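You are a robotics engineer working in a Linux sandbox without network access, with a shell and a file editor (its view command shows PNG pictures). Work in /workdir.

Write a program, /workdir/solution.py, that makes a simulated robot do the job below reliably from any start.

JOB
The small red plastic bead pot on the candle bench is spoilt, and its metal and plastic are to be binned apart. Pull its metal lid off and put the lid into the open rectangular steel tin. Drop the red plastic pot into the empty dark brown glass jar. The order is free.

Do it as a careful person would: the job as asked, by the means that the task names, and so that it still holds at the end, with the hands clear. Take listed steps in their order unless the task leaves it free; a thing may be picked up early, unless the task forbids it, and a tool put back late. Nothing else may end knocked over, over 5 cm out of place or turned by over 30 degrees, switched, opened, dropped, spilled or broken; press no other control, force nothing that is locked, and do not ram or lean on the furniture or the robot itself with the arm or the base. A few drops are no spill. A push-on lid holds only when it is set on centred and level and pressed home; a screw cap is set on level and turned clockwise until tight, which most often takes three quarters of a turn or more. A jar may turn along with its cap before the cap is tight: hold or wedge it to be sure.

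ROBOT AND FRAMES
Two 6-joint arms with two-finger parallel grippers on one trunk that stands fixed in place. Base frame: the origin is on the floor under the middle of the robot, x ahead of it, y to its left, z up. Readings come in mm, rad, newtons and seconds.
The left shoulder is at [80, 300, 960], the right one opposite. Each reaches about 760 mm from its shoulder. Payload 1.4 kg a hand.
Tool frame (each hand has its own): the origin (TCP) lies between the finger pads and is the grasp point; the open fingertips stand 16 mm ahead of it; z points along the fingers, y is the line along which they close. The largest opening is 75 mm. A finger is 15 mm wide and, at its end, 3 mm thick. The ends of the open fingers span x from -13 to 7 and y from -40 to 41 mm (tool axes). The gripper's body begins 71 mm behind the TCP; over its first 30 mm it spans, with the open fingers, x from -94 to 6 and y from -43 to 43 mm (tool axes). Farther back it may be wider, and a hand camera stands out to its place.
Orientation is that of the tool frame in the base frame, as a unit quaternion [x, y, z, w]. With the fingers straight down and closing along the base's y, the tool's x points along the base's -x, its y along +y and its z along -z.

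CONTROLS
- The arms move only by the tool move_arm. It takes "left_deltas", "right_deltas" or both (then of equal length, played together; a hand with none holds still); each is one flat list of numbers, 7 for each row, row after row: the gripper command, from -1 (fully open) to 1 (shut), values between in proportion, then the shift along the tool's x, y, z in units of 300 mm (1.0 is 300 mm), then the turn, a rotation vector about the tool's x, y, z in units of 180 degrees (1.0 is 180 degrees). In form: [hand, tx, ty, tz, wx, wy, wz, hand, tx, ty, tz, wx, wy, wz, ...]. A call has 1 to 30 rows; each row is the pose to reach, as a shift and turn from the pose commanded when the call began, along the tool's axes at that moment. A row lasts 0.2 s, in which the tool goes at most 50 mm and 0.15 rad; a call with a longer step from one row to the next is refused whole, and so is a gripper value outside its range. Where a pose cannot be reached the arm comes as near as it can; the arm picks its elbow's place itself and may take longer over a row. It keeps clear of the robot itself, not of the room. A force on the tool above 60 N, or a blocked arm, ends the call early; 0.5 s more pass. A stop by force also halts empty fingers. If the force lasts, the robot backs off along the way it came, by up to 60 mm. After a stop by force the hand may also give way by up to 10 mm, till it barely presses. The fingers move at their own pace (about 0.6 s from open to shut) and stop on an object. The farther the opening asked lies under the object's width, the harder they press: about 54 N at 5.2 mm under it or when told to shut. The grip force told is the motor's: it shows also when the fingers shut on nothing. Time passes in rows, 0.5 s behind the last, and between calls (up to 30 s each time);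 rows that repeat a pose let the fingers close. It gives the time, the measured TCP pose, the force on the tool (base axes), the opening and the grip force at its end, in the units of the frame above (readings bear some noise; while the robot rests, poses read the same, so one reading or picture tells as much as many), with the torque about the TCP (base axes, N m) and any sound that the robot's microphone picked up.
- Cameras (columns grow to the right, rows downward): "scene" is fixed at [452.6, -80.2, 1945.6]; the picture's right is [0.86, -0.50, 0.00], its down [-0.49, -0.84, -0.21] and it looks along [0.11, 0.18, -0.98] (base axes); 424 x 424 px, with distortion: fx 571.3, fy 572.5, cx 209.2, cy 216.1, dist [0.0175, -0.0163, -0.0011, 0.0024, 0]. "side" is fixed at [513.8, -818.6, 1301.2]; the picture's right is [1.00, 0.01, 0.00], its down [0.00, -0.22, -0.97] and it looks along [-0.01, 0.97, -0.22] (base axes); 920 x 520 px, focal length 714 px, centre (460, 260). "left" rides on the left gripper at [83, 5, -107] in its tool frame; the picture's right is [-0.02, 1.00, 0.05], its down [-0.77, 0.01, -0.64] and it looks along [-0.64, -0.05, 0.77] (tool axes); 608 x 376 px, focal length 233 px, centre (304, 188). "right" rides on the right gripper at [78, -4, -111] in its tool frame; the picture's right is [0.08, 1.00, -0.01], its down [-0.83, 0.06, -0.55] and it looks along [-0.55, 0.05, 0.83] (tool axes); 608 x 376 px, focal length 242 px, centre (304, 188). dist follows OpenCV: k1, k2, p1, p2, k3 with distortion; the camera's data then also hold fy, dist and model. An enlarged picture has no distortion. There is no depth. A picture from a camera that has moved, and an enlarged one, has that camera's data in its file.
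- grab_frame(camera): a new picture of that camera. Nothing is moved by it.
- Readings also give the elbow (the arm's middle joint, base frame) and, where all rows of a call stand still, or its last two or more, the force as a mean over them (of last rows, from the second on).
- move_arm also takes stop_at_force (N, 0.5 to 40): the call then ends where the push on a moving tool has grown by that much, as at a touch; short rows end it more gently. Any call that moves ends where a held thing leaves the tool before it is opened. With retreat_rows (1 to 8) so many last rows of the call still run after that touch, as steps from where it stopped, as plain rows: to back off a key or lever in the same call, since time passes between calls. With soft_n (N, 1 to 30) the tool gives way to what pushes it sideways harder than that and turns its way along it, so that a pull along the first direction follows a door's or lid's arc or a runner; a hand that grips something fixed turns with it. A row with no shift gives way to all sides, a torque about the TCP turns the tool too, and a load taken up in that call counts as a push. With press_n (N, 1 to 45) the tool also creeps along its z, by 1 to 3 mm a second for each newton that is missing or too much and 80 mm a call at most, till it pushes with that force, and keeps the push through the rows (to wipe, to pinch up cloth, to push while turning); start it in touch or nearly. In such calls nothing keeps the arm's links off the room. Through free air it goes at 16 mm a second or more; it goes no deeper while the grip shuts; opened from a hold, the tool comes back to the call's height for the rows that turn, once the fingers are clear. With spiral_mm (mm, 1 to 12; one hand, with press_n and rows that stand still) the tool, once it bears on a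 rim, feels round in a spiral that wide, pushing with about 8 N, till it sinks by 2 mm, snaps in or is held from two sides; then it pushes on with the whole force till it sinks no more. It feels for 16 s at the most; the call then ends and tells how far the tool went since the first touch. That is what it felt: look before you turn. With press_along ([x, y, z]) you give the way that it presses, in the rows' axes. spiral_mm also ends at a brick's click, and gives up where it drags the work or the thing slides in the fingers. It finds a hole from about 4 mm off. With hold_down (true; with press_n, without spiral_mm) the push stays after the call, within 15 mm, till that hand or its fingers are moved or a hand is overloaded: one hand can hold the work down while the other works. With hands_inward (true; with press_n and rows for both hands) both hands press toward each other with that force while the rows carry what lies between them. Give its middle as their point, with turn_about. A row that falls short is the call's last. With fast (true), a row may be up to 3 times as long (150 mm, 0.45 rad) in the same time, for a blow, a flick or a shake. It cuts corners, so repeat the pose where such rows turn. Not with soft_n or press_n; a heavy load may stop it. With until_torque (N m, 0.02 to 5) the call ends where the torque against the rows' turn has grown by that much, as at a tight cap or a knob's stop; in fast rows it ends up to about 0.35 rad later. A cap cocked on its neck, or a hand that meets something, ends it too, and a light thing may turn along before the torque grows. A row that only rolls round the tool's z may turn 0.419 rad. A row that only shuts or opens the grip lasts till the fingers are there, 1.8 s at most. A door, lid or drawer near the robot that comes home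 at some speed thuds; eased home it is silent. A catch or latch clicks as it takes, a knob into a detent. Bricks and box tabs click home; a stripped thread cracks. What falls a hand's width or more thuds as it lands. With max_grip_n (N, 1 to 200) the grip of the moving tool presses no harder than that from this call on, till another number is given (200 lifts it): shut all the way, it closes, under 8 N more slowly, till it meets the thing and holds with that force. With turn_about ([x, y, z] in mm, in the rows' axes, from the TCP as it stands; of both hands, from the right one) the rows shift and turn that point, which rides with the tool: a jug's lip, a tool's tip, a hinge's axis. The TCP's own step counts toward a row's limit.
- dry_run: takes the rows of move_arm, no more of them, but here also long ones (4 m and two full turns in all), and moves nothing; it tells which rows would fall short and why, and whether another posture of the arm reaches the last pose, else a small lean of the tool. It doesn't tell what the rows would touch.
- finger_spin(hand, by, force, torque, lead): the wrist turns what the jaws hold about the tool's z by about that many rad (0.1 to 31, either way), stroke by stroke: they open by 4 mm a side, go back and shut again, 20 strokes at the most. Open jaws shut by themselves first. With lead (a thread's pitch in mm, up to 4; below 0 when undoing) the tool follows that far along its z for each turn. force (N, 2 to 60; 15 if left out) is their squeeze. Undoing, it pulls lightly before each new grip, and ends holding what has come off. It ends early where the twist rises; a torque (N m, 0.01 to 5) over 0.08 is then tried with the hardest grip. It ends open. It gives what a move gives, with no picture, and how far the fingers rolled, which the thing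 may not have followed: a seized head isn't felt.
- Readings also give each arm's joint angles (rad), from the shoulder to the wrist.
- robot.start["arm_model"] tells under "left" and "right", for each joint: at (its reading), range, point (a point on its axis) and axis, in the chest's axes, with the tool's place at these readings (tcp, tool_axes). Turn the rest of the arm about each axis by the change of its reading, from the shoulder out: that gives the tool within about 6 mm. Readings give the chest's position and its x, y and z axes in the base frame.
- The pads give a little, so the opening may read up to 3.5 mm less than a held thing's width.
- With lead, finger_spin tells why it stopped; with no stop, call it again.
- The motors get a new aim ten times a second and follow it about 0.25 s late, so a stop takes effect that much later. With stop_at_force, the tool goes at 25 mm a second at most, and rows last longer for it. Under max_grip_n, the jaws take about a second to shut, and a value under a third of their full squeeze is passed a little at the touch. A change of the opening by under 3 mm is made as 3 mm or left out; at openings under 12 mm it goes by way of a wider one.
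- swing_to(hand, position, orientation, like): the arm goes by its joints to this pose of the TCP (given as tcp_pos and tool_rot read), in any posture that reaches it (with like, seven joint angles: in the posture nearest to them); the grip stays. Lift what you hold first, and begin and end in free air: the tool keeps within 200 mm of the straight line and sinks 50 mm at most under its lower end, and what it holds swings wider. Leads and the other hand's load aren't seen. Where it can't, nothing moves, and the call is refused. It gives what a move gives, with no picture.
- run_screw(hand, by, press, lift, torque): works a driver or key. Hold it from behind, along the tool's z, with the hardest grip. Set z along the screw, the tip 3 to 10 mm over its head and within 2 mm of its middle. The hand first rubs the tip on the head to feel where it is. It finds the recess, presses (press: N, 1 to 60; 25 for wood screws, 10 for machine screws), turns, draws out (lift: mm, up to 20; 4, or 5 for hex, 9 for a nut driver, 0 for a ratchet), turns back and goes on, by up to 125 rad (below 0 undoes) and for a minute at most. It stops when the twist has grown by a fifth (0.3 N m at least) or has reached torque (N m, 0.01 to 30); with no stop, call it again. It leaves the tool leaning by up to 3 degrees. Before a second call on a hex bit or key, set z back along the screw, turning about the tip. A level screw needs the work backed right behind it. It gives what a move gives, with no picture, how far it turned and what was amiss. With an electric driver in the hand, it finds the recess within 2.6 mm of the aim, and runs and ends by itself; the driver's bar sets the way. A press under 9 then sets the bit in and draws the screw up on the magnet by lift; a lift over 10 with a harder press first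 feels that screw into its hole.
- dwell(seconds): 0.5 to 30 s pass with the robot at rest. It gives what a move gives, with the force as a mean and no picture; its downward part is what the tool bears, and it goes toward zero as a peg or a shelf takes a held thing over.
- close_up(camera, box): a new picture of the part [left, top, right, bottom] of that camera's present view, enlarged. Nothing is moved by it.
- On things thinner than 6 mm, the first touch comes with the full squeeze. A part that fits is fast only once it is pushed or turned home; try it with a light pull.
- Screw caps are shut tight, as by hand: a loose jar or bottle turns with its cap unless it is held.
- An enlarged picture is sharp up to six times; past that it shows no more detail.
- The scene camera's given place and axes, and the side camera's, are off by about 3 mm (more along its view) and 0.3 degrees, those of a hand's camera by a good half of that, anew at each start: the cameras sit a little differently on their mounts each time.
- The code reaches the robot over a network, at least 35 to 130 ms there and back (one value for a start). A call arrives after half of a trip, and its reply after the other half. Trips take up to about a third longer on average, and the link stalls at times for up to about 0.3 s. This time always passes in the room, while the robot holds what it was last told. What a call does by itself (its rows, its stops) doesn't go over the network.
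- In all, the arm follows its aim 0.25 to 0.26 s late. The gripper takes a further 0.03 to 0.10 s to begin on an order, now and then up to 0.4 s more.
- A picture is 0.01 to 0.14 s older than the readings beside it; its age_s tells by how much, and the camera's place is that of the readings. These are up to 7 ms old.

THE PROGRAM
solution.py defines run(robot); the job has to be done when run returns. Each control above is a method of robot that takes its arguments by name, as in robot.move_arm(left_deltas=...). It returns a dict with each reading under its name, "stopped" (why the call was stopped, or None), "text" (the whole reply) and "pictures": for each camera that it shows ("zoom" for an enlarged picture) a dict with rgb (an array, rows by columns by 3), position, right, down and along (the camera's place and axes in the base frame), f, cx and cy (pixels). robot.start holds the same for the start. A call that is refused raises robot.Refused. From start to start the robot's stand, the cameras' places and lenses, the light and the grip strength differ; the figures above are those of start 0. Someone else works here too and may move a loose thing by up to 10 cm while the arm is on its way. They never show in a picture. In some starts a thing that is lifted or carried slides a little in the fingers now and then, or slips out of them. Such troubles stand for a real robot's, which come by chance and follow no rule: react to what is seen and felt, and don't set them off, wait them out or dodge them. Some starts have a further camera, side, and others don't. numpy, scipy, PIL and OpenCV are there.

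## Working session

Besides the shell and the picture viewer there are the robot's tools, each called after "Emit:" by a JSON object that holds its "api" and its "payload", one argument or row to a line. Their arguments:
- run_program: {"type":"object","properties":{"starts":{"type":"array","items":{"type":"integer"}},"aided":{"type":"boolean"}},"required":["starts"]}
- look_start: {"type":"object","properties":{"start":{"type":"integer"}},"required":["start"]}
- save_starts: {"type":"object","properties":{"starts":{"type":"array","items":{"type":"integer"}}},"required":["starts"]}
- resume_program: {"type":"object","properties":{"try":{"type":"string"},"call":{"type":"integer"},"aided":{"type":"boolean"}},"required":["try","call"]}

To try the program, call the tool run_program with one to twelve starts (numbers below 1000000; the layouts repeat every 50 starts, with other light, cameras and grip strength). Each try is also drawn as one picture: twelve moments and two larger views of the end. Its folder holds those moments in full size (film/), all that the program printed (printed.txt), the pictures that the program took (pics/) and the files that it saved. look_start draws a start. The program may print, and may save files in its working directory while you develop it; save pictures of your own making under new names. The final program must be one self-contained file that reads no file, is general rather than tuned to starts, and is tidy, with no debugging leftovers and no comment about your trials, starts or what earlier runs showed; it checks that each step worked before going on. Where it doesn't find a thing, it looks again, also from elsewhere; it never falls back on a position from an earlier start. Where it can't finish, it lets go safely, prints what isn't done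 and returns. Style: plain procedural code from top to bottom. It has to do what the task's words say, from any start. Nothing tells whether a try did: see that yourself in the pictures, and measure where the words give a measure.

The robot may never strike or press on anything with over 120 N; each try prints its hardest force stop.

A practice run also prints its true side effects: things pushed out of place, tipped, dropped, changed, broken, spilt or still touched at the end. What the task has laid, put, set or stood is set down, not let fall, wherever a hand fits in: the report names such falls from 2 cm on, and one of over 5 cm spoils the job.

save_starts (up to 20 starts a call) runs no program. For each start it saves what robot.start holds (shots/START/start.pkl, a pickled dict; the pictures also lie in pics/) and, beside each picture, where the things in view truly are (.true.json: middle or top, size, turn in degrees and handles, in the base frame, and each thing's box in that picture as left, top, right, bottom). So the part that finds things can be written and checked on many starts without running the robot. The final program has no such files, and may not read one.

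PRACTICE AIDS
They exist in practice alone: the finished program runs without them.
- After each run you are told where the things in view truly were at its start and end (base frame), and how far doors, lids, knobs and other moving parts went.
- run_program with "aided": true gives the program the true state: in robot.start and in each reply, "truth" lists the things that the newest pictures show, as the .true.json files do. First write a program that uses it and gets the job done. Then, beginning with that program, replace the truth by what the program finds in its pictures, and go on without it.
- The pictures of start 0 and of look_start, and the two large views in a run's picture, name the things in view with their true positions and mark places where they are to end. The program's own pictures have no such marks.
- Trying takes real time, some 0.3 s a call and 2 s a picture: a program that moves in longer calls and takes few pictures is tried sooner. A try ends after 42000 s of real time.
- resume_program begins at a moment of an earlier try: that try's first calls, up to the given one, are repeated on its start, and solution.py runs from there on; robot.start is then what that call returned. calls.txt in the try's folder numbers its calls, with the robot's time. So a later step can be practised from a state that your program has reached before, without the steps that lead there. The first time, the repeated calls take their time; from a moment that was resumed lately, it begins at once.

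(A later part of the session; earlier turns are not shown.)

```bash
cd /workdir && cat src/a_base.py src/b_pic.py
```

```text
"""Pull the metal lid off the red bead pot, put the lid into the steel tin and drop the pot into the glass jar.

Lengths are in mm. "True" poses are in the base frame as the scene camera gives it; each arm's
readings are tied to that frame by what its hand camera sees.
"""
import cv2
import numpy as np
from scipy import ndimage
from scipy.spatial.transform import Rotation

UP = np.array([0.0, 0.0, 1.0])
OPEN = 75.0
JOINTS = [0, 1, 3, 4, 5, 6]                      # the readings that belong to real joints
STICTION = np.array([3, 9, 6, 3, 3, 2]) * 1e-3   # rad by which a moving joint trails its aim
LEAST_ELBOW = 0.40                               # rad, a little short of the stretched arm

POT_RADIUS, POT_HEIGHT = 21.7, 40.0
LID_RADIUS, LID_HEIGHT = 22.7, 10.0
JAR_RADIUS, JAR_HEIGHT, MOUTH_RADIUS = 44.0, 77.0, 31.7
TIN_HALF, TIN_HEIGHT = np.array([50.0, 40.0]), 50.0


# ---------------------------------------------------------------- geometry

def unit(v):
    return v / np.linalg.norm(v, axis=-1, keepdims=True)


def level(heading):
    """The level direction with this heading (degrees)."""
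    return np.array([np.cos(np.radians(heading)), np.sin(np.radians(heading)), 0.0])


def tool_axes(heading, tilt):
    """Fingers that close along a level line, raised by tilt degrees from straight down."""
    z = np.sin(np.radians(tilt)) * level(heading) - np.cos(np.radians(tilt)) * UP
    y = level(heading + 90)
    return np.column_stack([np.cross(y, z), y, z])


def turn_matrix(rotvec):
    return Rotation.from_rotvec(rotvec).as_matrix()


def turn_vector(matrix):
    return Rotation.from_matrix(matrix).as_rotvec()


# ---------------------------------------------------------------- arms

def make_arm(robot, side):
    model = robot.start["arm_model"][side]
    chest = np.array(robot.start["chest position"])
    limits = np.array(model["range"])[JOINTS] + [0.04, -0.04]
    limits[2, 0] = LEAST_ELBOW
    arm = {
        "robot": robot, "side": side, "limits": limits,
        "at": np.array(model["at"])[JOINTS],
        "axis": unit(np.array(model["axis"])[JOINTS]),
        "point": np.array(model["point"])[JOINTS] + chest,
        "tcp": np.array(model["tcp"]) + chest,
        "tool": turn_matrix(turn_vector(np.array(model["tool_axes"]).T)),
        "error": np.zeros(9),                    # six joint offsets and a shift of the whole arm
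        "doubt": np.diag(np.r_[np.radians([0.8, 2, 2, 2.5, 1.5, 2.5]), 5, 5, 6] ** 2),
        "lag": np.array([0, 0.005, -0.01, 0, 0, 0]),
        "mount": np.zeros(3),                    # how far the camera sits off its stated place
        "width": OPEN,
    }
    read(arm, robot.start)
    arm["aim"] = arm["q"] + arm["lag"]
    return arm


def read(arm, reply):
    side = arm["side"]
    arm["q"] = np.array(reply[side + "_joint angles"])[JOINTS]
    arm["opening"] = reply[side + "_opening"]
    arm["force"] = np.array(reply[side + "_ft_force"])


def kinematics(arm, q):
    """Tool position, tool axes and Jacobian at these joint angles."""
    R, t = np.eye(3), np.zeros(3)
    axes, points = [], []
    turns = turn_matrix(arm["axis"] * (q - arm["at"])[:, None])
    for axis, point, turn in zip(arm["axis"], arm["point"], turns):
        axes.append(R @ axis)
        points.append(R @ point + t)
        t = t + R @ (point - turn @ point)
        R = R @ turn
    p = R @ arm["tcp"] + t
    return p, R @ arm["tool"], np.vstack([np.cross(axes, p - np.array(points)).T, np.array(axes).T])


def true_pose(arm, q=None):
    p, R, _ = kinematics(arm, (arm["q"] if q is None else q) + arm["error"][:6])
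    return p + arm["error"][6:], R


def solve(arm, p, R, q=None):
    """The joint readings that come nearest to a true pose, and by how many mm they miss it."""
    q = arm["at"] if q is None else q
    weight = np.array([1, 1, 1, 150, 150, 150])
    low, high = arm["limits"].T
    for _ in range(40):
        here, axes, J = kinematics(arm, q + arm["error"][:6])
        miss = weight * np.r_[p - here - arm["error"][6:], turn_vector(R @ axes.T)]
        J = weight[:, None] * J
        step = np.linalg.solve(J.T @ J + 30 * np.eye(6), J.T @ miss)
        J = J * ~((q <= low) & (step < 0) | (q >= high) & (step > 0))
        step = np.linalg.solve(J.T @ J + 30 * np.eye(6), J.T @ miss)
        if abs(step).max() < 1e-4:
            break
        q = np.clip(q + step * min(1, 0.3 / abs(step).max()), low, high)
    return q, np.linalg.norm(miss)


def rows_for(arm, aims):
    p0, R0, _ = kinematics(arm, arm["aim"])
    rows = []
    for aim in aims:
        p, R, _ = kinematics(arm, aim)
        rows += [1 - 2 * arm["width"] / OPEN, *(R0.T @ (p - p0) / 300), *(turn_vector(R0.T @ R) / np.pi)]
    return [float(v) for v in rows]


def play(parts, **options):
    """Play lists of joint aims, given as (arm, aims) pairs. True if all rows ran."""
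    deltas = {arm["side"] + "_deltas": rows_for(arm, aims) for arm, aims in parts}
    reply = parts[0][0]["robot"].move_arm(**deltas, **options)
    whole = not reply["stopped"] and "short by" not in reply["text"]
    for arm, aims in parts:
        read(arm, reply)
        arm["aim"] = aims[-1] if whole else arm["q"] + arm["lag"]
    return whole


def move(arm, p, R=None, pace=25):
    """Ease the tool along a straight line to a true pose, at about pace mm a row."""
    before = q = arm["q"]
    p0, R0 = true_pose(arm)
    turn = np.zeros(3) if R is None else turn_vector(R @ R0.T)
    count = int(max(np.linalg.norm(p - p0) / pace, np.linalg.norm(turn) / 0.075)) + 1
    aim, aims = arm["aim"], []
    for share in (1 - np.cos(np.pi * np.arange(1, count + 1) / count)) / 2:
        last = q
        q, _ = solve(arm, p0 + share * (p - p0), turn_matrix(share * turn) @ R0, q)
        aim = np.where(abs(q - last) > 0.0015, q + arm["lag"] + STICTION * np.sign(q - last), aim + q - last)
        aims.append(np.clip(aim, *(arm["limits"] + [-0.03, 0.03]).T))
    for first in range(0, count, 30):
        if not play([(arm, aims[first:first + 30])]):
            return False
    trail = arm["aim"] - arm["q"]
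    arm["lag"] = np.clip(np.clip(arm["lag"], trail - STICTION, trail + STICTION), -0.05, 0.05)
    moved = abs(arm["q"] - before) > 0.004
    arm["lag"][moved] = np.clip(trail - STICTION * np.sign(q - last), -0.05, 0.05)[moved]
    return True


def settle(arm, p, R, within=1.2, pace=25):
    """Move to a true pose and take out what friction leaves over."""
    for _ in range(5):
        if not move(arm, p, R, pace):
            return False
        if np.linalg.norm(true_pose(arm)[0] - p) < within:
            break
    return np.linalg.norm(true_pose(arm)[0] - p) < within + 3


def grip(arm, width, **options):
    arm["width"] = width
    play([(arm, [arm["aim"]] * 2)], **options)


# ---------------------------------------------------------------- pictures

def project(view, points):
    d = np.asarray(points) - view["position"]
    x, y = d @ view["right"] / (d @ view["along"]), d @ view["down"] / (d @ view["along"])
    if view.get("dist") is not None:
        k1, k2, p1, p2, k3 = view["dist"]
        r = x * x + y * y
        gain = 1 + r * (k1 + r * (k2 + r * k3))
        x, y = x * gain + 2 * p1 * x * y + p2 * (r + 2 * x * x), y * gain + 2 * p2 * x * y + p1 * (r + 2 * y * y)
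    return np.stack([view["cx"] + view["f"] * x, view["cy"] + view.get("fy", view["f"]) * y], axis=-1)


def ray(view, pixel):
    x, y = (pixel[0] - view["cx"]) / view["f"], (pixel[1] - view["cy"]) / view["f"]
    return unit(view["along"] + x * view["right"] + y * view["down"])


def scale(view, point):
    """Pixels to the mm at a point."""
    return view["f"] / max((point - view["position"]) @ view["along"], 30)


def sample(image, pixels):
    """An image's values (with a last axis for its channels) at any array of pixel places."""
    where = [pixels[..., 1] - 0.5, pixels[..., 0] - 0.5]
    return np.stack([ndimage.map_coordinates(plane, where, order=1, mode="nearest")
                     for plane in np.moveaxis(np.atleast_3d(image), 2, 0)], axis=-1)


def in_view(view, pixels):
    return ((pixels > 2) & (pixels < np.array(view["rgb"].shape[1::-1]) - 2)).all(axis=-1)


def picture(robot, camera):
    return robot.grab_frame(camera=camera)["pictures"][camera]


def enlarged(robot, camera, view, point, reach):
    """A close-up of what lies within reach of a point, or None if the camera doesn't look there."""
    size = np.array(view["rgb"].shape[1::-1])
    middle = project(view, point)
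    if not in_view(view, middle):
        return None
    half = min(max(reach * scale(view, point), size[1] / 12), size[1] / 2) * size / size[1]
    middle = np.clip(middle, half, size - half)
    box = [int(round(v)) for v in np.r_[middle - half, middle + half]]
    return robot.close_up(camera=camera, box=box)["pictures"]["zoom"]


def corrected(arm, view):
    """A hand camera's picture with the camera where it truly is, as far as that is known."""
    read_p, read_R, _ = kinematics(arm, arm["q"])
    p, R = true_pose(arm)
    place, axes = arm["camera"]
    return dict(view, position=p + R @ (place + arm["mount"]), right=R @ axes[0], down=R @ axes[1], along=R @ axes[2])


def shades(view, blur=0.8):
    return np.log(cv2.GaussianBlur(view["rgb"].astype(np.float32), (0, 0), blur) + 20)


def redness(view):
    r, g, b = cv2.split(cv2.GaussianBlur(view["rgb"].astype(np.float32), (0, 0), 0.8))
    return (r - g - np.maximum(g - b, 0)) / (r + g + b + 20)


def contrast(image, pixels, normals):
    """Edge strength: for one channel the fall along the normals, for colours any change."""
    change = sample(image, pixels - normals) - sample(image, pixels + normals)
    return change[..., 0] if image.ndim == 2 else np.linalg.norm(change, axis=-1)


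def outline(view, points, tangents):
    """Where a curve lies in the picture, with its normals."""
    pixels = project(view, points)
    along = unit(project(view, points + 0.05 * tangents) - pixels)
    return pixels, along[..., ::-1] * [-1, 1]


def fit_edges(view, image, shape, guess, doubt, widths):
    """Fit shape(x) -> (points, tangents) to an image's edges, searching ever more narrowly (mm).

    Gives x and the share of the outline that lies on an edge.
    """
    x = np.array(guess, float)
    prior = 1 / np.square(np.array(doubt, float))
    k = scale(view, shape(x)[0].mean(axis=0))
    for width in widths:
        pixels, normals = outline(view, *shape(x))
        steps = np.linspace(-1, 1, 2 * int(3 * width * k) + 7)
        tried = pixels[:, None] + (width * k + 1) * steps[:, None] * normals[:, None]
        strength = np.maximum(contrast(image, tried, normals[:, None]), 0) * in_view(view, tried)
        best = np.arange(len(pixels)), np.argmax(strength * np.exp(-0.5 * steps ** 2), axis=1)
        trust = np.minimum(strength[best] / (np.median(strength[best]) + 1e-3), 1)
        for _ in range(3):
            pixels = project(view, shape(x)[0])
            gap = ((tried[best] - pixels) * normals).sum(axis=1) / k
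            J = np.array([((project(view, shape(x + d)[0]) - pixels) * normals).sum(axis=1) / k / 0.05
                          for d in 0.05 * np.eye(len(x))]).T
            w = trust / (1 + (gap / max(0.3, width / 3)) ** 2) ** 2
            x += np.linalg.solve(J.T @ (w[:, None] * J) + np.diag(prior), J.T @ (w * gap) + prior * (guess - x))
    return x, np.mean((abs(gap) < 0.5) & (trust > 0.3))


def grid(*axes):
    return np.stack(np.meshgrid(*axes, indexing="ij"), axis=-1).reshape(-1, len(axes))


# ---------------------------------------------------------------- what the hands see

def finger_shape():
    """The edges of the open fingers that a hand's camera sees, in tool axes."""
    z = np.linspace(10, -35, 16)
    outer = np.column_stack([8.1 - 0.07 * z, np.interp(-z, [-10, 16, 35], [39.9, 43.0, 49.4]), z])
    z = np.linspace(13, -23, 13)
    inner = np.column_stack([0.85 * z - 20.6, np.interp(-z, [-1, 26], [38.25, 39.6]), z])
    curves = [curve * [1, side, 1] for curve in (outer, inner) for side in (-1, 1)]
    return np.vstack(curves), unit(np.vstack([np.gradient(curve, axis=0) for curve in curves]))


def find_mount(arm):
    """Measure, from the open fingers in its picture, how the hand's camera sits on its bracket."""
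    view = arm["robot"].start["pictures"][arm["side"]]
    arm["camera"] = ((view["position"] - arm["tcp"]) @ arm["tool"],
                     np.array([view["right"], view["down"], view["along"]]) @ arm["tool"])
    points, tangents = finger_shape()
    points, tangents = arm["tcp"] + points @ arm["tool"].T, tangents @ arm["tool"].T
    image = shades(view, 0.7)
    shifts = grid(*[np.arange(-6, 6.1, 1.0)] * 3)
    score = np.minimum(contrast(image, *outline(view, points + shifts[:, None], tangents)), 0.3).mean(axis=1)
    shift, share = fit_edges(view, image, lambda x: (points + x, tangents), shifts[score.argmax()], [3, 3, 3], [1, 0.6])
    if share > 0.5:
        arm["mount"] = -shift @ arm["tool"]


def axis_of(x):
    """The axis of a round thing whose pose is its middle and its lean along x and y in percent."""
    return unit(np.array([x[3], x[4], 100.0]))


def pot_shape(view, x):
    """The outline of the red wall of the pot under its lid."""
    middle, axis = x[:3], axis_of(x)
    away = view["position"] - middle
    above = away @ axis
    front = unit(away - above * axis)
    limb = np.arccos(min(POT_RADIUS / (away @ front), 0.9))
    angles = np.r_[[-limb] * 14, [limb] * 14, np.tile(np.linspace(-0.93, 0.93, 22) * limb, 2)][:, None]
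    heights = np.r_[np.tile(np.linspace(-17, 15, 14), 2), [-POT_HEIGHT / 2] * 22, [POT_HEIGHT / 2] * 22][:, None]
    radii = np.r_[[POT_RADIUS] * 50, [LID_RADIUS if above > POT_HEIGHT / 2 else POT_RADIUS] * 22][:, None]
    out = np.cos(angles) * front + np.sin(angles) * np.cross(axis, front)
    around = np.cross(axis, out)
    tangents = np.vstack([[-axis] * 14, [axis] * 14, around[28:50], -around[50:]])
    return middle + radii * out + heights * axis, tangents


def see_pot(arm, guess, spread):
    """Find the pot near a guess in the hand's camera. Gives its pose (see axis_of) or None."""
    view = corrected(arm, picture(arm["robot"], arm["side"]))
    red = redness(view)
    sight = unit(guess - view["position"])
    across = unit(np.cross(sight, UP))
    steps = np.arange(-spread, spread + 1, 2.0)
    shifts = grid(steps, steps, steps[::3]) @ np.array([across, np.cross(across, sight), sight])
    points, tangents = pot_shape(view, np.r_[guess, 0, 0])
    pixels, normals = outline(view, points[::2] + shifts[:, None], tangents[::2])
    score = (contrast(cv2.GaussianBlur(red, (0, 0), 1.5), pixels, 3 * normals) * in_view(view, pixels)).mean(axis=1)
    x = np.r_[guess + shifts[score.argmax()], 0, 0]
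    x, _ = fit_edges(view, red, lambda x: pot_shape(view, x), x, [30, 30, 30, 10, 10], [5, 3, 1.5, 1])
    close = enlarged(arm["robot"], arm["side"], view, x[:3], 42)
    if close is None or score.max() < 0.04:
        return None
    close = corrected(arm, close)
    x, share = fit_edges(close, redness(close), lambda x: pot_shape(close, x), x, [30, 30, 30, 15, 15], [3, 1.5, 1, 0.6])
    return x if share > 0.55 else None


def learn(arm, seen, middle, lean_doubt=0.006):
    """Correct the arm's errors so that a thing seen with this pose stands upright at middle."""
    p, _, J = kinematics(arm, arm["q"] + arm["error"][:6])
    lever, axis = seen[:3] - p - arm["error"][6:], axis_of(seen)
    H = np.block([[J[:3] + np.cross(J[3:].T, lever).T, np.eye(3)],
                  [np.cross(J[3:].T, axis).T[:2], np.zeros((2, 3))]])
    doubt = arm["doubt"] + np.diag(np.r_[[0.002] * 6, 1, 1, 1] ** 2)
    noise = np.diag(np.square([0.5, 0.5, 0.4, lean_doubt, lean_doubt]))
    gain = doubt @ H.T @ np.linalg.inv(H @ doubt @ H.T + noise)
    arm["error"] = arm["error"] + gain @ np.r_[middle - seen[:3], -axis[:2]]
    arm["doubt"] = doubt - gain @ H @ doubt
```

```bash
cd /workdir && cat dev/e5.py dev/shim.py dev/mont.py dev/geo.py; ls runs runs/008_start8 runs/008_start8/pics; cat runs/008_start8/out.txt
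```

```text
TRACE=['move','grip','learn','see_pot','find_mount']
def side(robot,P,reach=70):
    enlarged(robot,'side',robot.start['pictures']['side'],P,reach)
def run(robot):
    L,Rr=make_arm(robot,'left'),make_arm(robot,'right')
    P=tr('pot');zb=P[2]-20
    dr=DEV['T']['wax blocks drawer'];h=np.array(dr['handles'][0]);n=unit((np.array(dr['centre'])-h)*[1,1,0])
    for a in(L,Rr):
        find_mount(a);move(a,true_pose(a)[0]+[-10,0,105])
    move(Rr,P-70*level(35)+100*UP,tool_axes(35,42))
    learn(Rr,see_pot(Rr,P,50),P)
    RB=tool_axes(45,40);G=P+25*UP-RB@[1,0,12]
    for d,u in((25,40),(0,22)):
        settle(Rr,G-d*level(45)+u*UP,RB,3);learn(Rr,see_pot(Rr,P,12),P)
    settle(Rr,G,RB,1,8);learn(Rr,see_pot(Rr,P,12),P);settle(Rr,G,RB,1,8)
    grip(Rr,0,max_grip_n=40);side(robot,P)
    x=see_pot(Rr,P,12);p,R=true_pose(Rr);held=(x[:3]-p)@R;print('held',held,tr('pot'))
    C=P+n*(80-(P-h)@n)+35*UP
    RB=tool_axes(60,40);move(Rr,true_pose(Rr)[0]+15*UP,pace=8)
    settle(Rr,C-RB@held,RB,2,10)
    x=see_pot(Rr,C,12);C=x[:3];side(robot,C);print(tr('pot'))
    RA=tool_axes(-30,88)
    move(L,C-120*level(-30)+70*UP,tool_axes(-30,70));learn(L,see_pot(L,C,50),C)
    G=C-9*level(-30)-9*UP
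    for d,u in((60,15),(35,3)):
        settle(L,G-d*level(-30)+u*UP,RA,2,12);learn(L,see_pot(L,C,12),C)
    settle(L,G,RA,1,8);x=see_pot(L,C,12);side(robot,C)
    grip(L,0,max_grip_n=40);side(robot,C);see_pot(L,C,12);see_pot(Rr,C,12)
    K=np.array([80,80,80,40,10,10.])
    base={a['side']:(a['aim'].copy(),a['q'].copy(),true_pose(a)[0],kinematics(a,a['q'])[2][:3].T@UP/1000/K) for a in(L,Rr)}
    for F in range(2,31,2):
        ok=play([(a,[base[a['side']][0]+s*f*base[a['side']][3] for f in(F-1,F)]) for a,s in((L,-1),(Rr,1))])
        picture(robot,'right')
        print(F,ok,*[(_fmt(true_pose(a)[0]-base[a['side']][2]),_fmt(a['force']),a['opening'],_fmt(np.round(1000*(a['q']-base[a['side']][1])).astype(int))) for a in(L,Rr)],tr('lid')-tr('pot'))
        if not ok or np.linalg.norm(tr('lid')-tr('pot'))>35:break
    side(robot,C,100);picture(robot,'left');enlarged(robot,'scene',robot.start['pictures']['scene'],C,100)
# ---- dev shim
import pickle as _pk, sys as _sys, traceback as _tb, contextlib as _cl, time as _tm
np.set_printoptions(precision=1,suppress=True,linewidth=170)
DEV={'T':{},'n':0,'t':0,'pics':[],'fits':[]}
class _Wrap:
    def __init__(s,r): s._r=r; s.start=r.start; s.Refused=r.Refused; _upd(r.start)
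    def __getattr__(s,n):
        f=getattr(s._r,n)
        def g(**k):
            r=f(**k);DEV['n']+=1;_upd(r);DEV['last']=r
            if 't' in r: DEV['t']=r['t'];DEV['r']=r
            for c,p in r['pictures'].items(): DEV['pics'].append((DEV['n'],k.get('camera'),c,_sys._getframe(2).f_code.co_name,{a:b for a,b in p.items() if a!='rgb'},dict(DEV['T'])))
            if n=='move_arm':
                for l in r['text'].split('\n'):
                    if not l.startswith(('t:','left_','right_','chest','truth')) and 'joints allow' not in l: print('   !!',DEV['n'],l[:300])
            return r
        return g
def _upd(r):
    t=r.get('truth') or []
    if isinstance(t,dict): t=t['things']
    for x in t: DEV['T'][x['name']]=x
def tr(n): return np.array(DEV['T'][{'pot':'pot of beads','lid':'bead pot lid','jar':'empty candle jar','tin':'wax mould','wax':'wax block'}[n]]['centre'])
def _fmt(v):
    if isinstance(v,dict): return v.get('side','{}')
    if isinstance(v,np.ndarray):
        if v.shape==(3,3): return 'h%.0f/t%.0f/r%.0f'%(np.degrees(np.arctan2(-v[0,1],v[1,1])),np.degrees(np.arctan2(-v[2,0],-v[2,2])),np.degrees(np.arcsin(v[2,1])))
        return ' '.join(str(v).split()) if v.size<12 else 'arr'
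    if isinstance(v,(tuple,list)): return '('+', '.join(_fmt(a) for a in v[:8])+')'
    if isinstance(v,(float,np.floating)): return '%.2f'%v
    if callable(v) or isinstance(v,_Wrap): return '.'
    return str(v)
def _trace(name):
    f=globals()[name]
    def g(*a,**k):
        r=f(*a,**k);x=''
        if name in('move','grip','settle'):
            p,R=true_pose(a[0]);x='at %s %s F %s open %s'%(_fmt(p-(a[1] if name!='grip' else 0)),_fmt(R),_fmt(a[0]['force']),a[0]['opening'])
        if name=='learn': x=_fmt(np.r_[np.degrees(a[0]['error'][:6]),a[0]['error'][6:]])
        if name=='find_mount': x=_fmt(a[0]['mount'])
        print('%d t%.0f'%(DEV['n'],DEV['t']),name,*[_fmt(v) for v in a],'->',_fmt(r),x)
        return r
    globals()[name]=g
_fe=fit_edges
def fit_edges(view,image,shape,*a,**k):
    r=_fe(view,image,shape,*a,**k)
    im=np.ascontiguousarray(view['rgb'][...,::-1]).copy()
    for u in np.clip(np.nan_to_num(project(view,shape(r[0])[0])),-99,9999): cv2.circle(im,(int(u[0]),int(u[1])),1,(0,255,0),-1)
    cv2.putText(im,'%.2f'%r[1],(3,im.shape[0]-6),0,.7,(0,255,255),2)
    if DEV.get('save',True): cv2.imwrite('fit_%03d_%s.jpg'%(DEV['n'],_sys._getframe(1).f_code.co_name),im)
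    DEV['im']=im
    return r
_run=run
def run(robot):
    for n in TRACE:
        if n in globals(): _trace(n)
    with open('out.txt','w') as fo,_cl.redirect_stdout(fo):
        try: _run(_Wrap(robot))
        except Exception: _tb.print_exc(file=fo)
    _pk.dump(DEV['pics'],open('pics.pkl','wb'))
    print(''.join(open('out.txt').readlines()[-2:])[-300:])
import sys,cv2,numpy as np,os
def mont(ims,W=1600,H=None,labels=None):
    rows=[];cur=[];w=0
    for i,im in enumerate(ims):
        if H: im=cv2.resize(im,(int(im.shape[1]*H/im.shape[0]),H),interpolation=cv2.INTER_AREA)
        im=np.ascontiguousarray(im).copy()
        if labels: cv2.putText(im,labels[i],(3,13),0,.45,(0,255,255),1)
        if w+im.shape[1]>W and cur: rows.append(cur);cur=[];w=0
        cur.append(im);w+=im.shape[1]
    rows.append(cur)
    Ht=sum(max(i.shape[0] for i in r) for r in rows);Wt=max(sum(i.shape[1] for i in r) for r in rows)
    o=np.zeros((Ht,Wt,3),np.uint8);y=0
    for r in rows:
        x=0
        for i in r:o[y:y+i.shape[0],x:x+i.shape[1]]=i;x+=i.shape[1]
        y+=max(i.shape[0] for i in r)
    return o
if __name__=='__main__':
    H=int(sys.argv[1]);fs=sys.argv[2:]
    cv2.imwrite('/workdir/v.png',mont([cv2.imread(f) for f in fs],H=H,labels=[os.path.basename(f)[:-4] for f in fs]))
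exec(open('dev/lib0.py').read())
from scipy.spatial import cKDTree
def hand_pts(op,st=2.):
    P=[]
    for z in np.arange(16,-65.1,-st):
        xa=np.interp(-z,[-16,25,45,53,65],[-6,-37,-60,-86,-86]);xb=np.interp(-z,[-16,65],[7,12]);t=np.interp(-z,[-16,15,35,60],[2.5,5.5,12,23])
        for x in np.linspace(xa,xb,int((xb-xa)/st)+2):
            for y in np.linspace(0,t,int(t/st)+2): P+=[(x,op/2+y,z),(x,-op/2-y,z)]
    def box(a,b,s=4):
        g=np.meshgrid(*[np.linspace(u,v,int((v-u)/s)+2) for u,v in zip(a,b)]);return np.c_[[k.ravel() for k in g]].T
    cyl=box((-73,-29,-200),(-15,29,-85));cyl=cyl[np.hypot(cyl[:,0]+44,cyl[:,1])<30]
    return np.vstack([P,box((-94,-43,-85),(6,43,-65)),cyl,box((-15,-10,-128),(80,10,-116)),box((72,-20,-138),(110,20,-100))])
if __name__=='__main__':
  for first in('B','A'):
    print('holds first',first)
    A=hand_pts(62 if first=='B' else 42);B=hand_pts(44 if first=='B' else 60)
    for tA in(85,):
        RA=ori(0,tA);pa=np.array([-8,0,14.]);tree=cKDTree(pa+A@RA.T)
        for tB in(0,15,25,35,45,55):
            o=[]
            for psi in(30,45,60,75,90,105,120,135):
                RB=ori(psi,tB);pb=np.array([0,0,45.])-RB@[1,0,12]
                o.append(tree.query(pb+B@RB.T,distance_upper_bound=30)[0].min())
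            print(tA,tB,np.array(o))
runs:
004_start0
005_start0
005_start1
005_start2
005_start5
006_start0
006_start2
007_start4
008_start8

runs/008_start8:
calls.txt
film
film.png
fit_000_find_mount.jpg
fit_001_find_mount.jpg
fit_004_see_pot.jpg
fit_005_see_pot.jpg
fit_007_see_pot.jpg
fit_008_see_pot.jpg
fit_010_see_pot.jpg
fit_011_see_pot.jpg
fit_017_see_pot.jpg
fit_018_see_pot.jpg
fit_026_see_pot.jpg
fit_027_see_pot.jpg
fit_031_see_pot.jpg
fit_032_see_pot.jpg
fit_035_see_pot.jpg
fit_036_see_pot.jpg
fit_040_see_pot.jpg
fit_041_see_pot.jpg
fit_044_see_pot.jpg
fit_045_see_pot.jpg
fit_051_see_pot.jpg
fit_052_see_pot.jpg
fit_056_see_pot.jpg
fit_057_see_pot.jpg
fit_058_see_pot.jpg
fit_059_see_pot.jpg
out.txt
pics
pics.pkl
printed.txt
solution.py

runs/008_start8/pics:
000_left.json
000_left.png
000_right.json
000_right.png
000_scene.json
000_scene.png
000_side.json
000_side.png
005_right.json
005_right.png
006_zoom.json
006_zoom.png
008_right.json
008_right.png
009_zoom.json
009_zoom.png
011_right.json
011_right.png
012_zoom.json
012_zoom.png
019_right.json
019_right.png
020_zoom.json
020_zoom.png
028_zoom.json
028_zoom.png
029_right.json
029_right.png
030_zoom.json
030_zoom.png
035_right.json
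035_right.png
036_zoom.json
036_zoom.png
037_zoom.json
037_zoom.png
040_left.json
040_left.png
041_zoom.json
041_zoom.png
045_left.json
045_left.png
046_zoom.json
046_zoom.png
050_left.json
050_left.png
051_zoom.json
051_zoom.png
058_left.json
058_left.png
059_zoom.json
059_zoom.png
060_zoom.json
060_zoom.png
062_zoom.json
062_zoom.png
063_left.json
063_left.png
064_zoom.json
064_zoom.png
065_right.json
065_right.png
066_zoom.json
066_zoom.png
069_right.json
069_right.png
071_right.json
071_right.png
073_right.json
073_right.png
075_right.json
075_right.png
076_zoom.json
076_zoom.png
077_left.json
077_left.png
078_zoom.json
078_zoom.png
0 t0 find_mount left -> None [-1.3 -0.8 -1.1]
1 t2 move left [298.5 300. 990.7] -> True at [-0.9 0.1 -1. ] h-1/t1/r0 F [ 0. -0.2 -2. ] open 75.0
1 t2 find_mount right -> None [ 2.6 -1.1 -1. ]
2 t3 move right [ 298.7 -298.5 989.2] -> True at [-0.8 0.9 -0.4] h1/t0/r0 F [ 0.1 0.4 -2. ] open 75.0
3 t6 move right [ 427.7 -125.2 1027. ] h35/t42/r0 -> True at [-1.2 0.8 0.8] h35/t42/r0 F [ 0. -1. 0.2] open 75.0
5 t6 see_pot right [485. -85. 927.] 50 -> [491.1 -79.3 940.5 -7.7 2.3] 
5 t6 learn right [491.1 -79.3 940.5 -7.7 2.3] [485. -85. 927.] -> None [-0.6 1.1 0.2 1.4 -0.5 4.1 2.4 -2.3 1.6]
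6 t8 move right [ 462.4 -107.6 1001.8] h45/t40/r0 25 -> True at [ 1. -0. 1.2] h45/t41/r-0 F [-5.3 -0.5 -2.2] open 75.0
8 t8 see_pot right [485. -85. 927.] 12 -> [482.2 -86.6 928.9 -2.4 -1.3] 
8 t8 learn right [482.2 -86.6 928.9 -2.4 -1.3] [485. -85. 927.] -> None [-0.5 1.9 -1.1 2.7 -0.2 4.3 5.1 -1.1 0.6]
9 t10 move right [480.1 -89.9 983.8] h45/t40/r0 25 -> True at [ 0.1 0.5 -0.4] h45/t40/r0 F [-5.1 -3. -2.3] open 75.0
11 t10 see_pot right [485. -85. 927.] 12 -> [482.4 -81.6 927.1 -1.7 -1.2] 
11 t10 learn right [482.4 -81.6 927.1 -1.7 -1.2] [485. -85. 927.] -> None [-0.8 2. -1.3 3.4 -0.7 3.5 8.9 -1.8 1.2]
12 t11 move right [480.1 -89.9 961.8] h45/t40/r0 8 -> True at [ 0.6 0. -1.7] h45/t40/r-0 F [ 4.3 0.5 -0.1] open 75.0
13 t12 move right [480.1 -89.9 961.8] h45/t40/r0 8 -> True at [ 0.1 1. -0.1] h45/t40/r-0 F [4.6 1.5 1.1] open 75.0
14 t13 move right [480.1 -89.9 961.8] h45/t40/r0 8 -> True at [ 1. -0.6 -0.1] h45/t40/r-0 F [4.2 2.2 1.3] open 75.0
15 t14 move right [480.1 -89.9 961.8] h45/t40/r0 8 -> True at [ 0.2 -0.9 0.7] h45/t40/r0 F [3.1 2.1 1.4] open 75.0
16 t15 move right [480.1 -89.9 961.8] h45/t40/r0 8 -> True at [-0.4 1.2 -0.8] h45/t40/r-0 F [-2. -2.1 0.1] open 75.0
18 t15 see_pot right [485. -85. 927.] 12 -> [484.8 -83.5 927. -1.3 -1.3] 
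18 t15 learn right [484.8 -83.5 927. -1.3 -1.3] [485. -85. 927.] -> None [-0.8 2. -1.2 3.7 -0.6 3.4 10.1 -2. 2.5]
19 t16 move right [480.1 -89.9 961.8] h45/t40/r0 8 -> True at [-0.7 -1.3 -0.8] h45/t40/r0 F [6.7 3.2 0.3] open 75.0
20 t17 move right [480.1 -89.9 961.8] h45/t40/r0 8 -> True at [-0.4 2.3 0.9] h45/t40/r-0 F [ 2.2 1.1 -0.4] open 75.0
21 t18 move right [480.1 -89.9 961.8] h45/t40/r0 8 -> True at [-0.9 0.4 -0.2] h45/t40/r0 F [4.2 1.8 0. ] open 75.0
22 t18 move right [480.1 -89.9 961.8] h45/t40/r0 8 -> True at [1. 1.7 4.1] h45/t41/r-0 F [-0.8 0. -1.2] open 75.0
23 t19 move right [480.1 -89.9 961.8] h45/t40/r0 8 -> True at [-0.5 -0.2 -1.1] h45/t40/r-0 F [3.6 1.9 2.1] open 75.0
24 t22 grip right 0 -> None at [479.9 -91.2 960.6] h45/t40/r-0 F [-1.4 0. 1.3] open 44.9
27 t22 see_pot right [485. -85. 927.] 12 -> [484.3 -86.9 926.3 -1.1 -1.2] 
held [17.2  0.  30.3] [484. -84. 927.]
28 t23 move right [479.9 -91.2 975.6] -> True at [-2.8 -2.4 -4.4] h45/t39/r0 F [-4.9 -0.6 -4.2] open 44.9
29 t25 move right [488.2 -90.4 996.3] h60/t40/r0 10 -> True at [ 0.9 -1.2 2.1] h60/t40/r-0 F [ 0.1 1.2 -0.9] open 44.9
30 t25 move right [488.2 -90.4 996.3] h60/t40/r0 10 -> True at [-0.1 0.7 1.3] h60/t40/r-0 F [-2.1 -0.9 -1.1] open 44.9
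32 t25 see_pot right [491.3 -84.9 962. ] 12 -> [491. -85. 963.6 -0.7 -1.5] 
[490. -82. 964.]
34 t30 move left [ 387.1 -25. 1033.6] h-30/t70/r0 -> True at [-1.5 -1.1 -1.1] h-30/t69/r-0 F [-2.7 4.3 -0.6] open 75.0
36 t30 see_pot left [491. -85. 963.6] 50 -> [482.8 -95.8 984.1 -3.4 5.3] 
36 t30 learn left [482.8 -95.8 984.1 -3.4 5.3] [491. -85. 963.6] -> None [-0.7 1.6 -0.4 2.2 0.6 -0.1 4.3 -0.3 3. ]
37 t32 move left [431.3 -50.5 969.6] h-30/t88/r0 12 -> True at [-1.2 0.1 3. ] h-30/t89/r0 F [-1.2 -1. 4.1] open 75.0
38 t33 move left [431.3 -50.5 969.6] h-30/t88/r0 12 -> True at [ 0.6 0.6 -2.7] h-30/t88/r0 F [-3.2 3.6 0.5] open 75.0
39 t34 move left [431.3 -50.5 969.6] h-30/t88/r0 12 -> True at [-0.1 -1.5 -0.4] h-30/t88/r0 F [ 1.2 -1.6 -3.4] open 75.0
41 t34 see_pot left [491. -85. 963.6] 12 -> [490.3 -81. 965.4 -5.2 1.6] 
41 t34 learn left [490.3 -81. 965.4 -5.2 1.6] [491. -85. 963.6] -> None [-0.2 1.6 -0.7 4.3 2.3 1.3 6.3 -6.3 9.4]
42 t36 move left [452.9 -63. 957.6] h-30/t88/r0 12 -> True at [0.2 1.5 2. ] h-30/t88/r-0 F [-3.9 3.9 1.7] open 75.0
43 t36 move left [452.9 -63. 957.6] h-30/t88/r0 12 -> True at [-0.5 -1.5 0.2] h-30/t88/r-0 F [-2.3 3.3 3. ] open 75.0
45 t36 see_pot left [491. -85. 963.6] 12 -> [488.3 -83.8 960.4 0.6 -0.7] 
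45 t36 learn left [488.3 -83.8 960.4 0.6 -0.7] [491. -85. 963.6] -> None [-0.2 1.2 -0.7 4.4 2.4 1.3 8.3 -7.6 8.7]
46 t38 move left [483.2 -80.5 954.6] h-30/t88/r0 8 -> True at [0.3 0.5 2.9] h-30/t89/r-0 F [-4.8 3.9 3.2] open 75.0
47 t39 move left [483.2 -80.5 954.6] h-30/t88/r0 8 -> True at [ 1.6 0.4 -0.2] h-30/t88/r0 F [-1. 1.2 -1.5] open 75.0
48 t40 move left [483.2 -80.5 954.6] h-30/t88/r0 8 -> True at [ 0.5 0.3 -1.1] h-30/t88/r0 F [ 2.2 -2.8 -1.2] open 75.0
49 t41 move left [483.2 -80.5 954.6] h-30/t88/r0 8 -> True at [ 0.1 1.6 -0.3] h-30/t88/r0 F [ 1.8 -2.5 -1. ] open 75.0
50 t42 move left [483.2 -80.5 954.6] h-30/t88/r0 8 -> True at [-0.7 -0. -0.5] h-30/t88/r0 F [-1.2 0.6 -2.6] open 75.0
52 t42 see_pot left [491. -85. 963.6] 12 -> [490.9 -83.3 963.8 1.6 -0.3] 
54 t45 grip left 0 -> None at [483.3 -79.7 953.2] h-30/t88/r0 F [-0.1 0.3 0.5] open 43.0
57 t45 see_pot left [491. -85. 963.6] 12 -> [495.4 -86.9 969.7 -1.8 1.7] 
59 t45 see_pot right [491. -85. 963.6] 12 -> [491.2 -84.8 963.5 -1.3 -1.6] 
2 True ('[-0.6 -0.6 -1.1]', '[-0.1 -1.1 1.2]', 43.0, '[2 2 0 0 2 2]') ('[-0.1 -0.1 0.2]', '[-3. -0.7 -3.4]', 44.9, '[ 0 0 -1 2 0 -3]') [ 0.  0. 25.]
4 True ('[-0.4 -0.9 0.5]', '[-0.3 0.2 3.7]', 43.0, '[ 2 2 0 -7 2 2]') ('[ 0.4 -0.2 2.7]', '[ 0.6 0.1 -4.1]', 44.9, '[ -1 0 -10 9 -2 -5]') [-1.  0. 25.]
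6 True ('[-0.4 -0.4 0.6]', '[ 0.5 -1.7 2.4]', 43.0, '[ 2 4 3 -17 4 2]') ('[ 0.3 -0.1 3.1]', '[-2.5 -1.7 -6.6]', 44.9, '[ 0 0 -12 12 -2 -14]') [ 0.  0. 26.]
   !! 66 heard: pop
8 True ('[ -7.1 6.8 -36.2]', '[0.5 0.1 1.8]', 43.0, '[ 2 40 28 18 4 2]') ('[ 6.3 5.2 24.6]', '[-4.7 -0.8 -4.2]', 44.9, '[ -1 -26 -29 -16 -21 -12]') [12.  1. 89.]
```

```bash
cd /workdir && python dev/mont.py 420 runs/008_start8/pics/0{62_zoom,75_right,76_zoom,77_left,78_zoom}.png; cat runs/008_start8/printed.txt | tail -20
```

```text
   !! 66 heard: pop
8 True ('[ -7.1 6.8 -36.2]', '[0.5 0.1 1.8]', 43.0, '[ 2 40 28 18 4 2]') ('[ 6.3 5.2 24.6]', '[-4.7 -0.8 -4.2]', 44.9, '[ -1 -26 -29 -16 -21 -12]') [12.  1. 89.]
```

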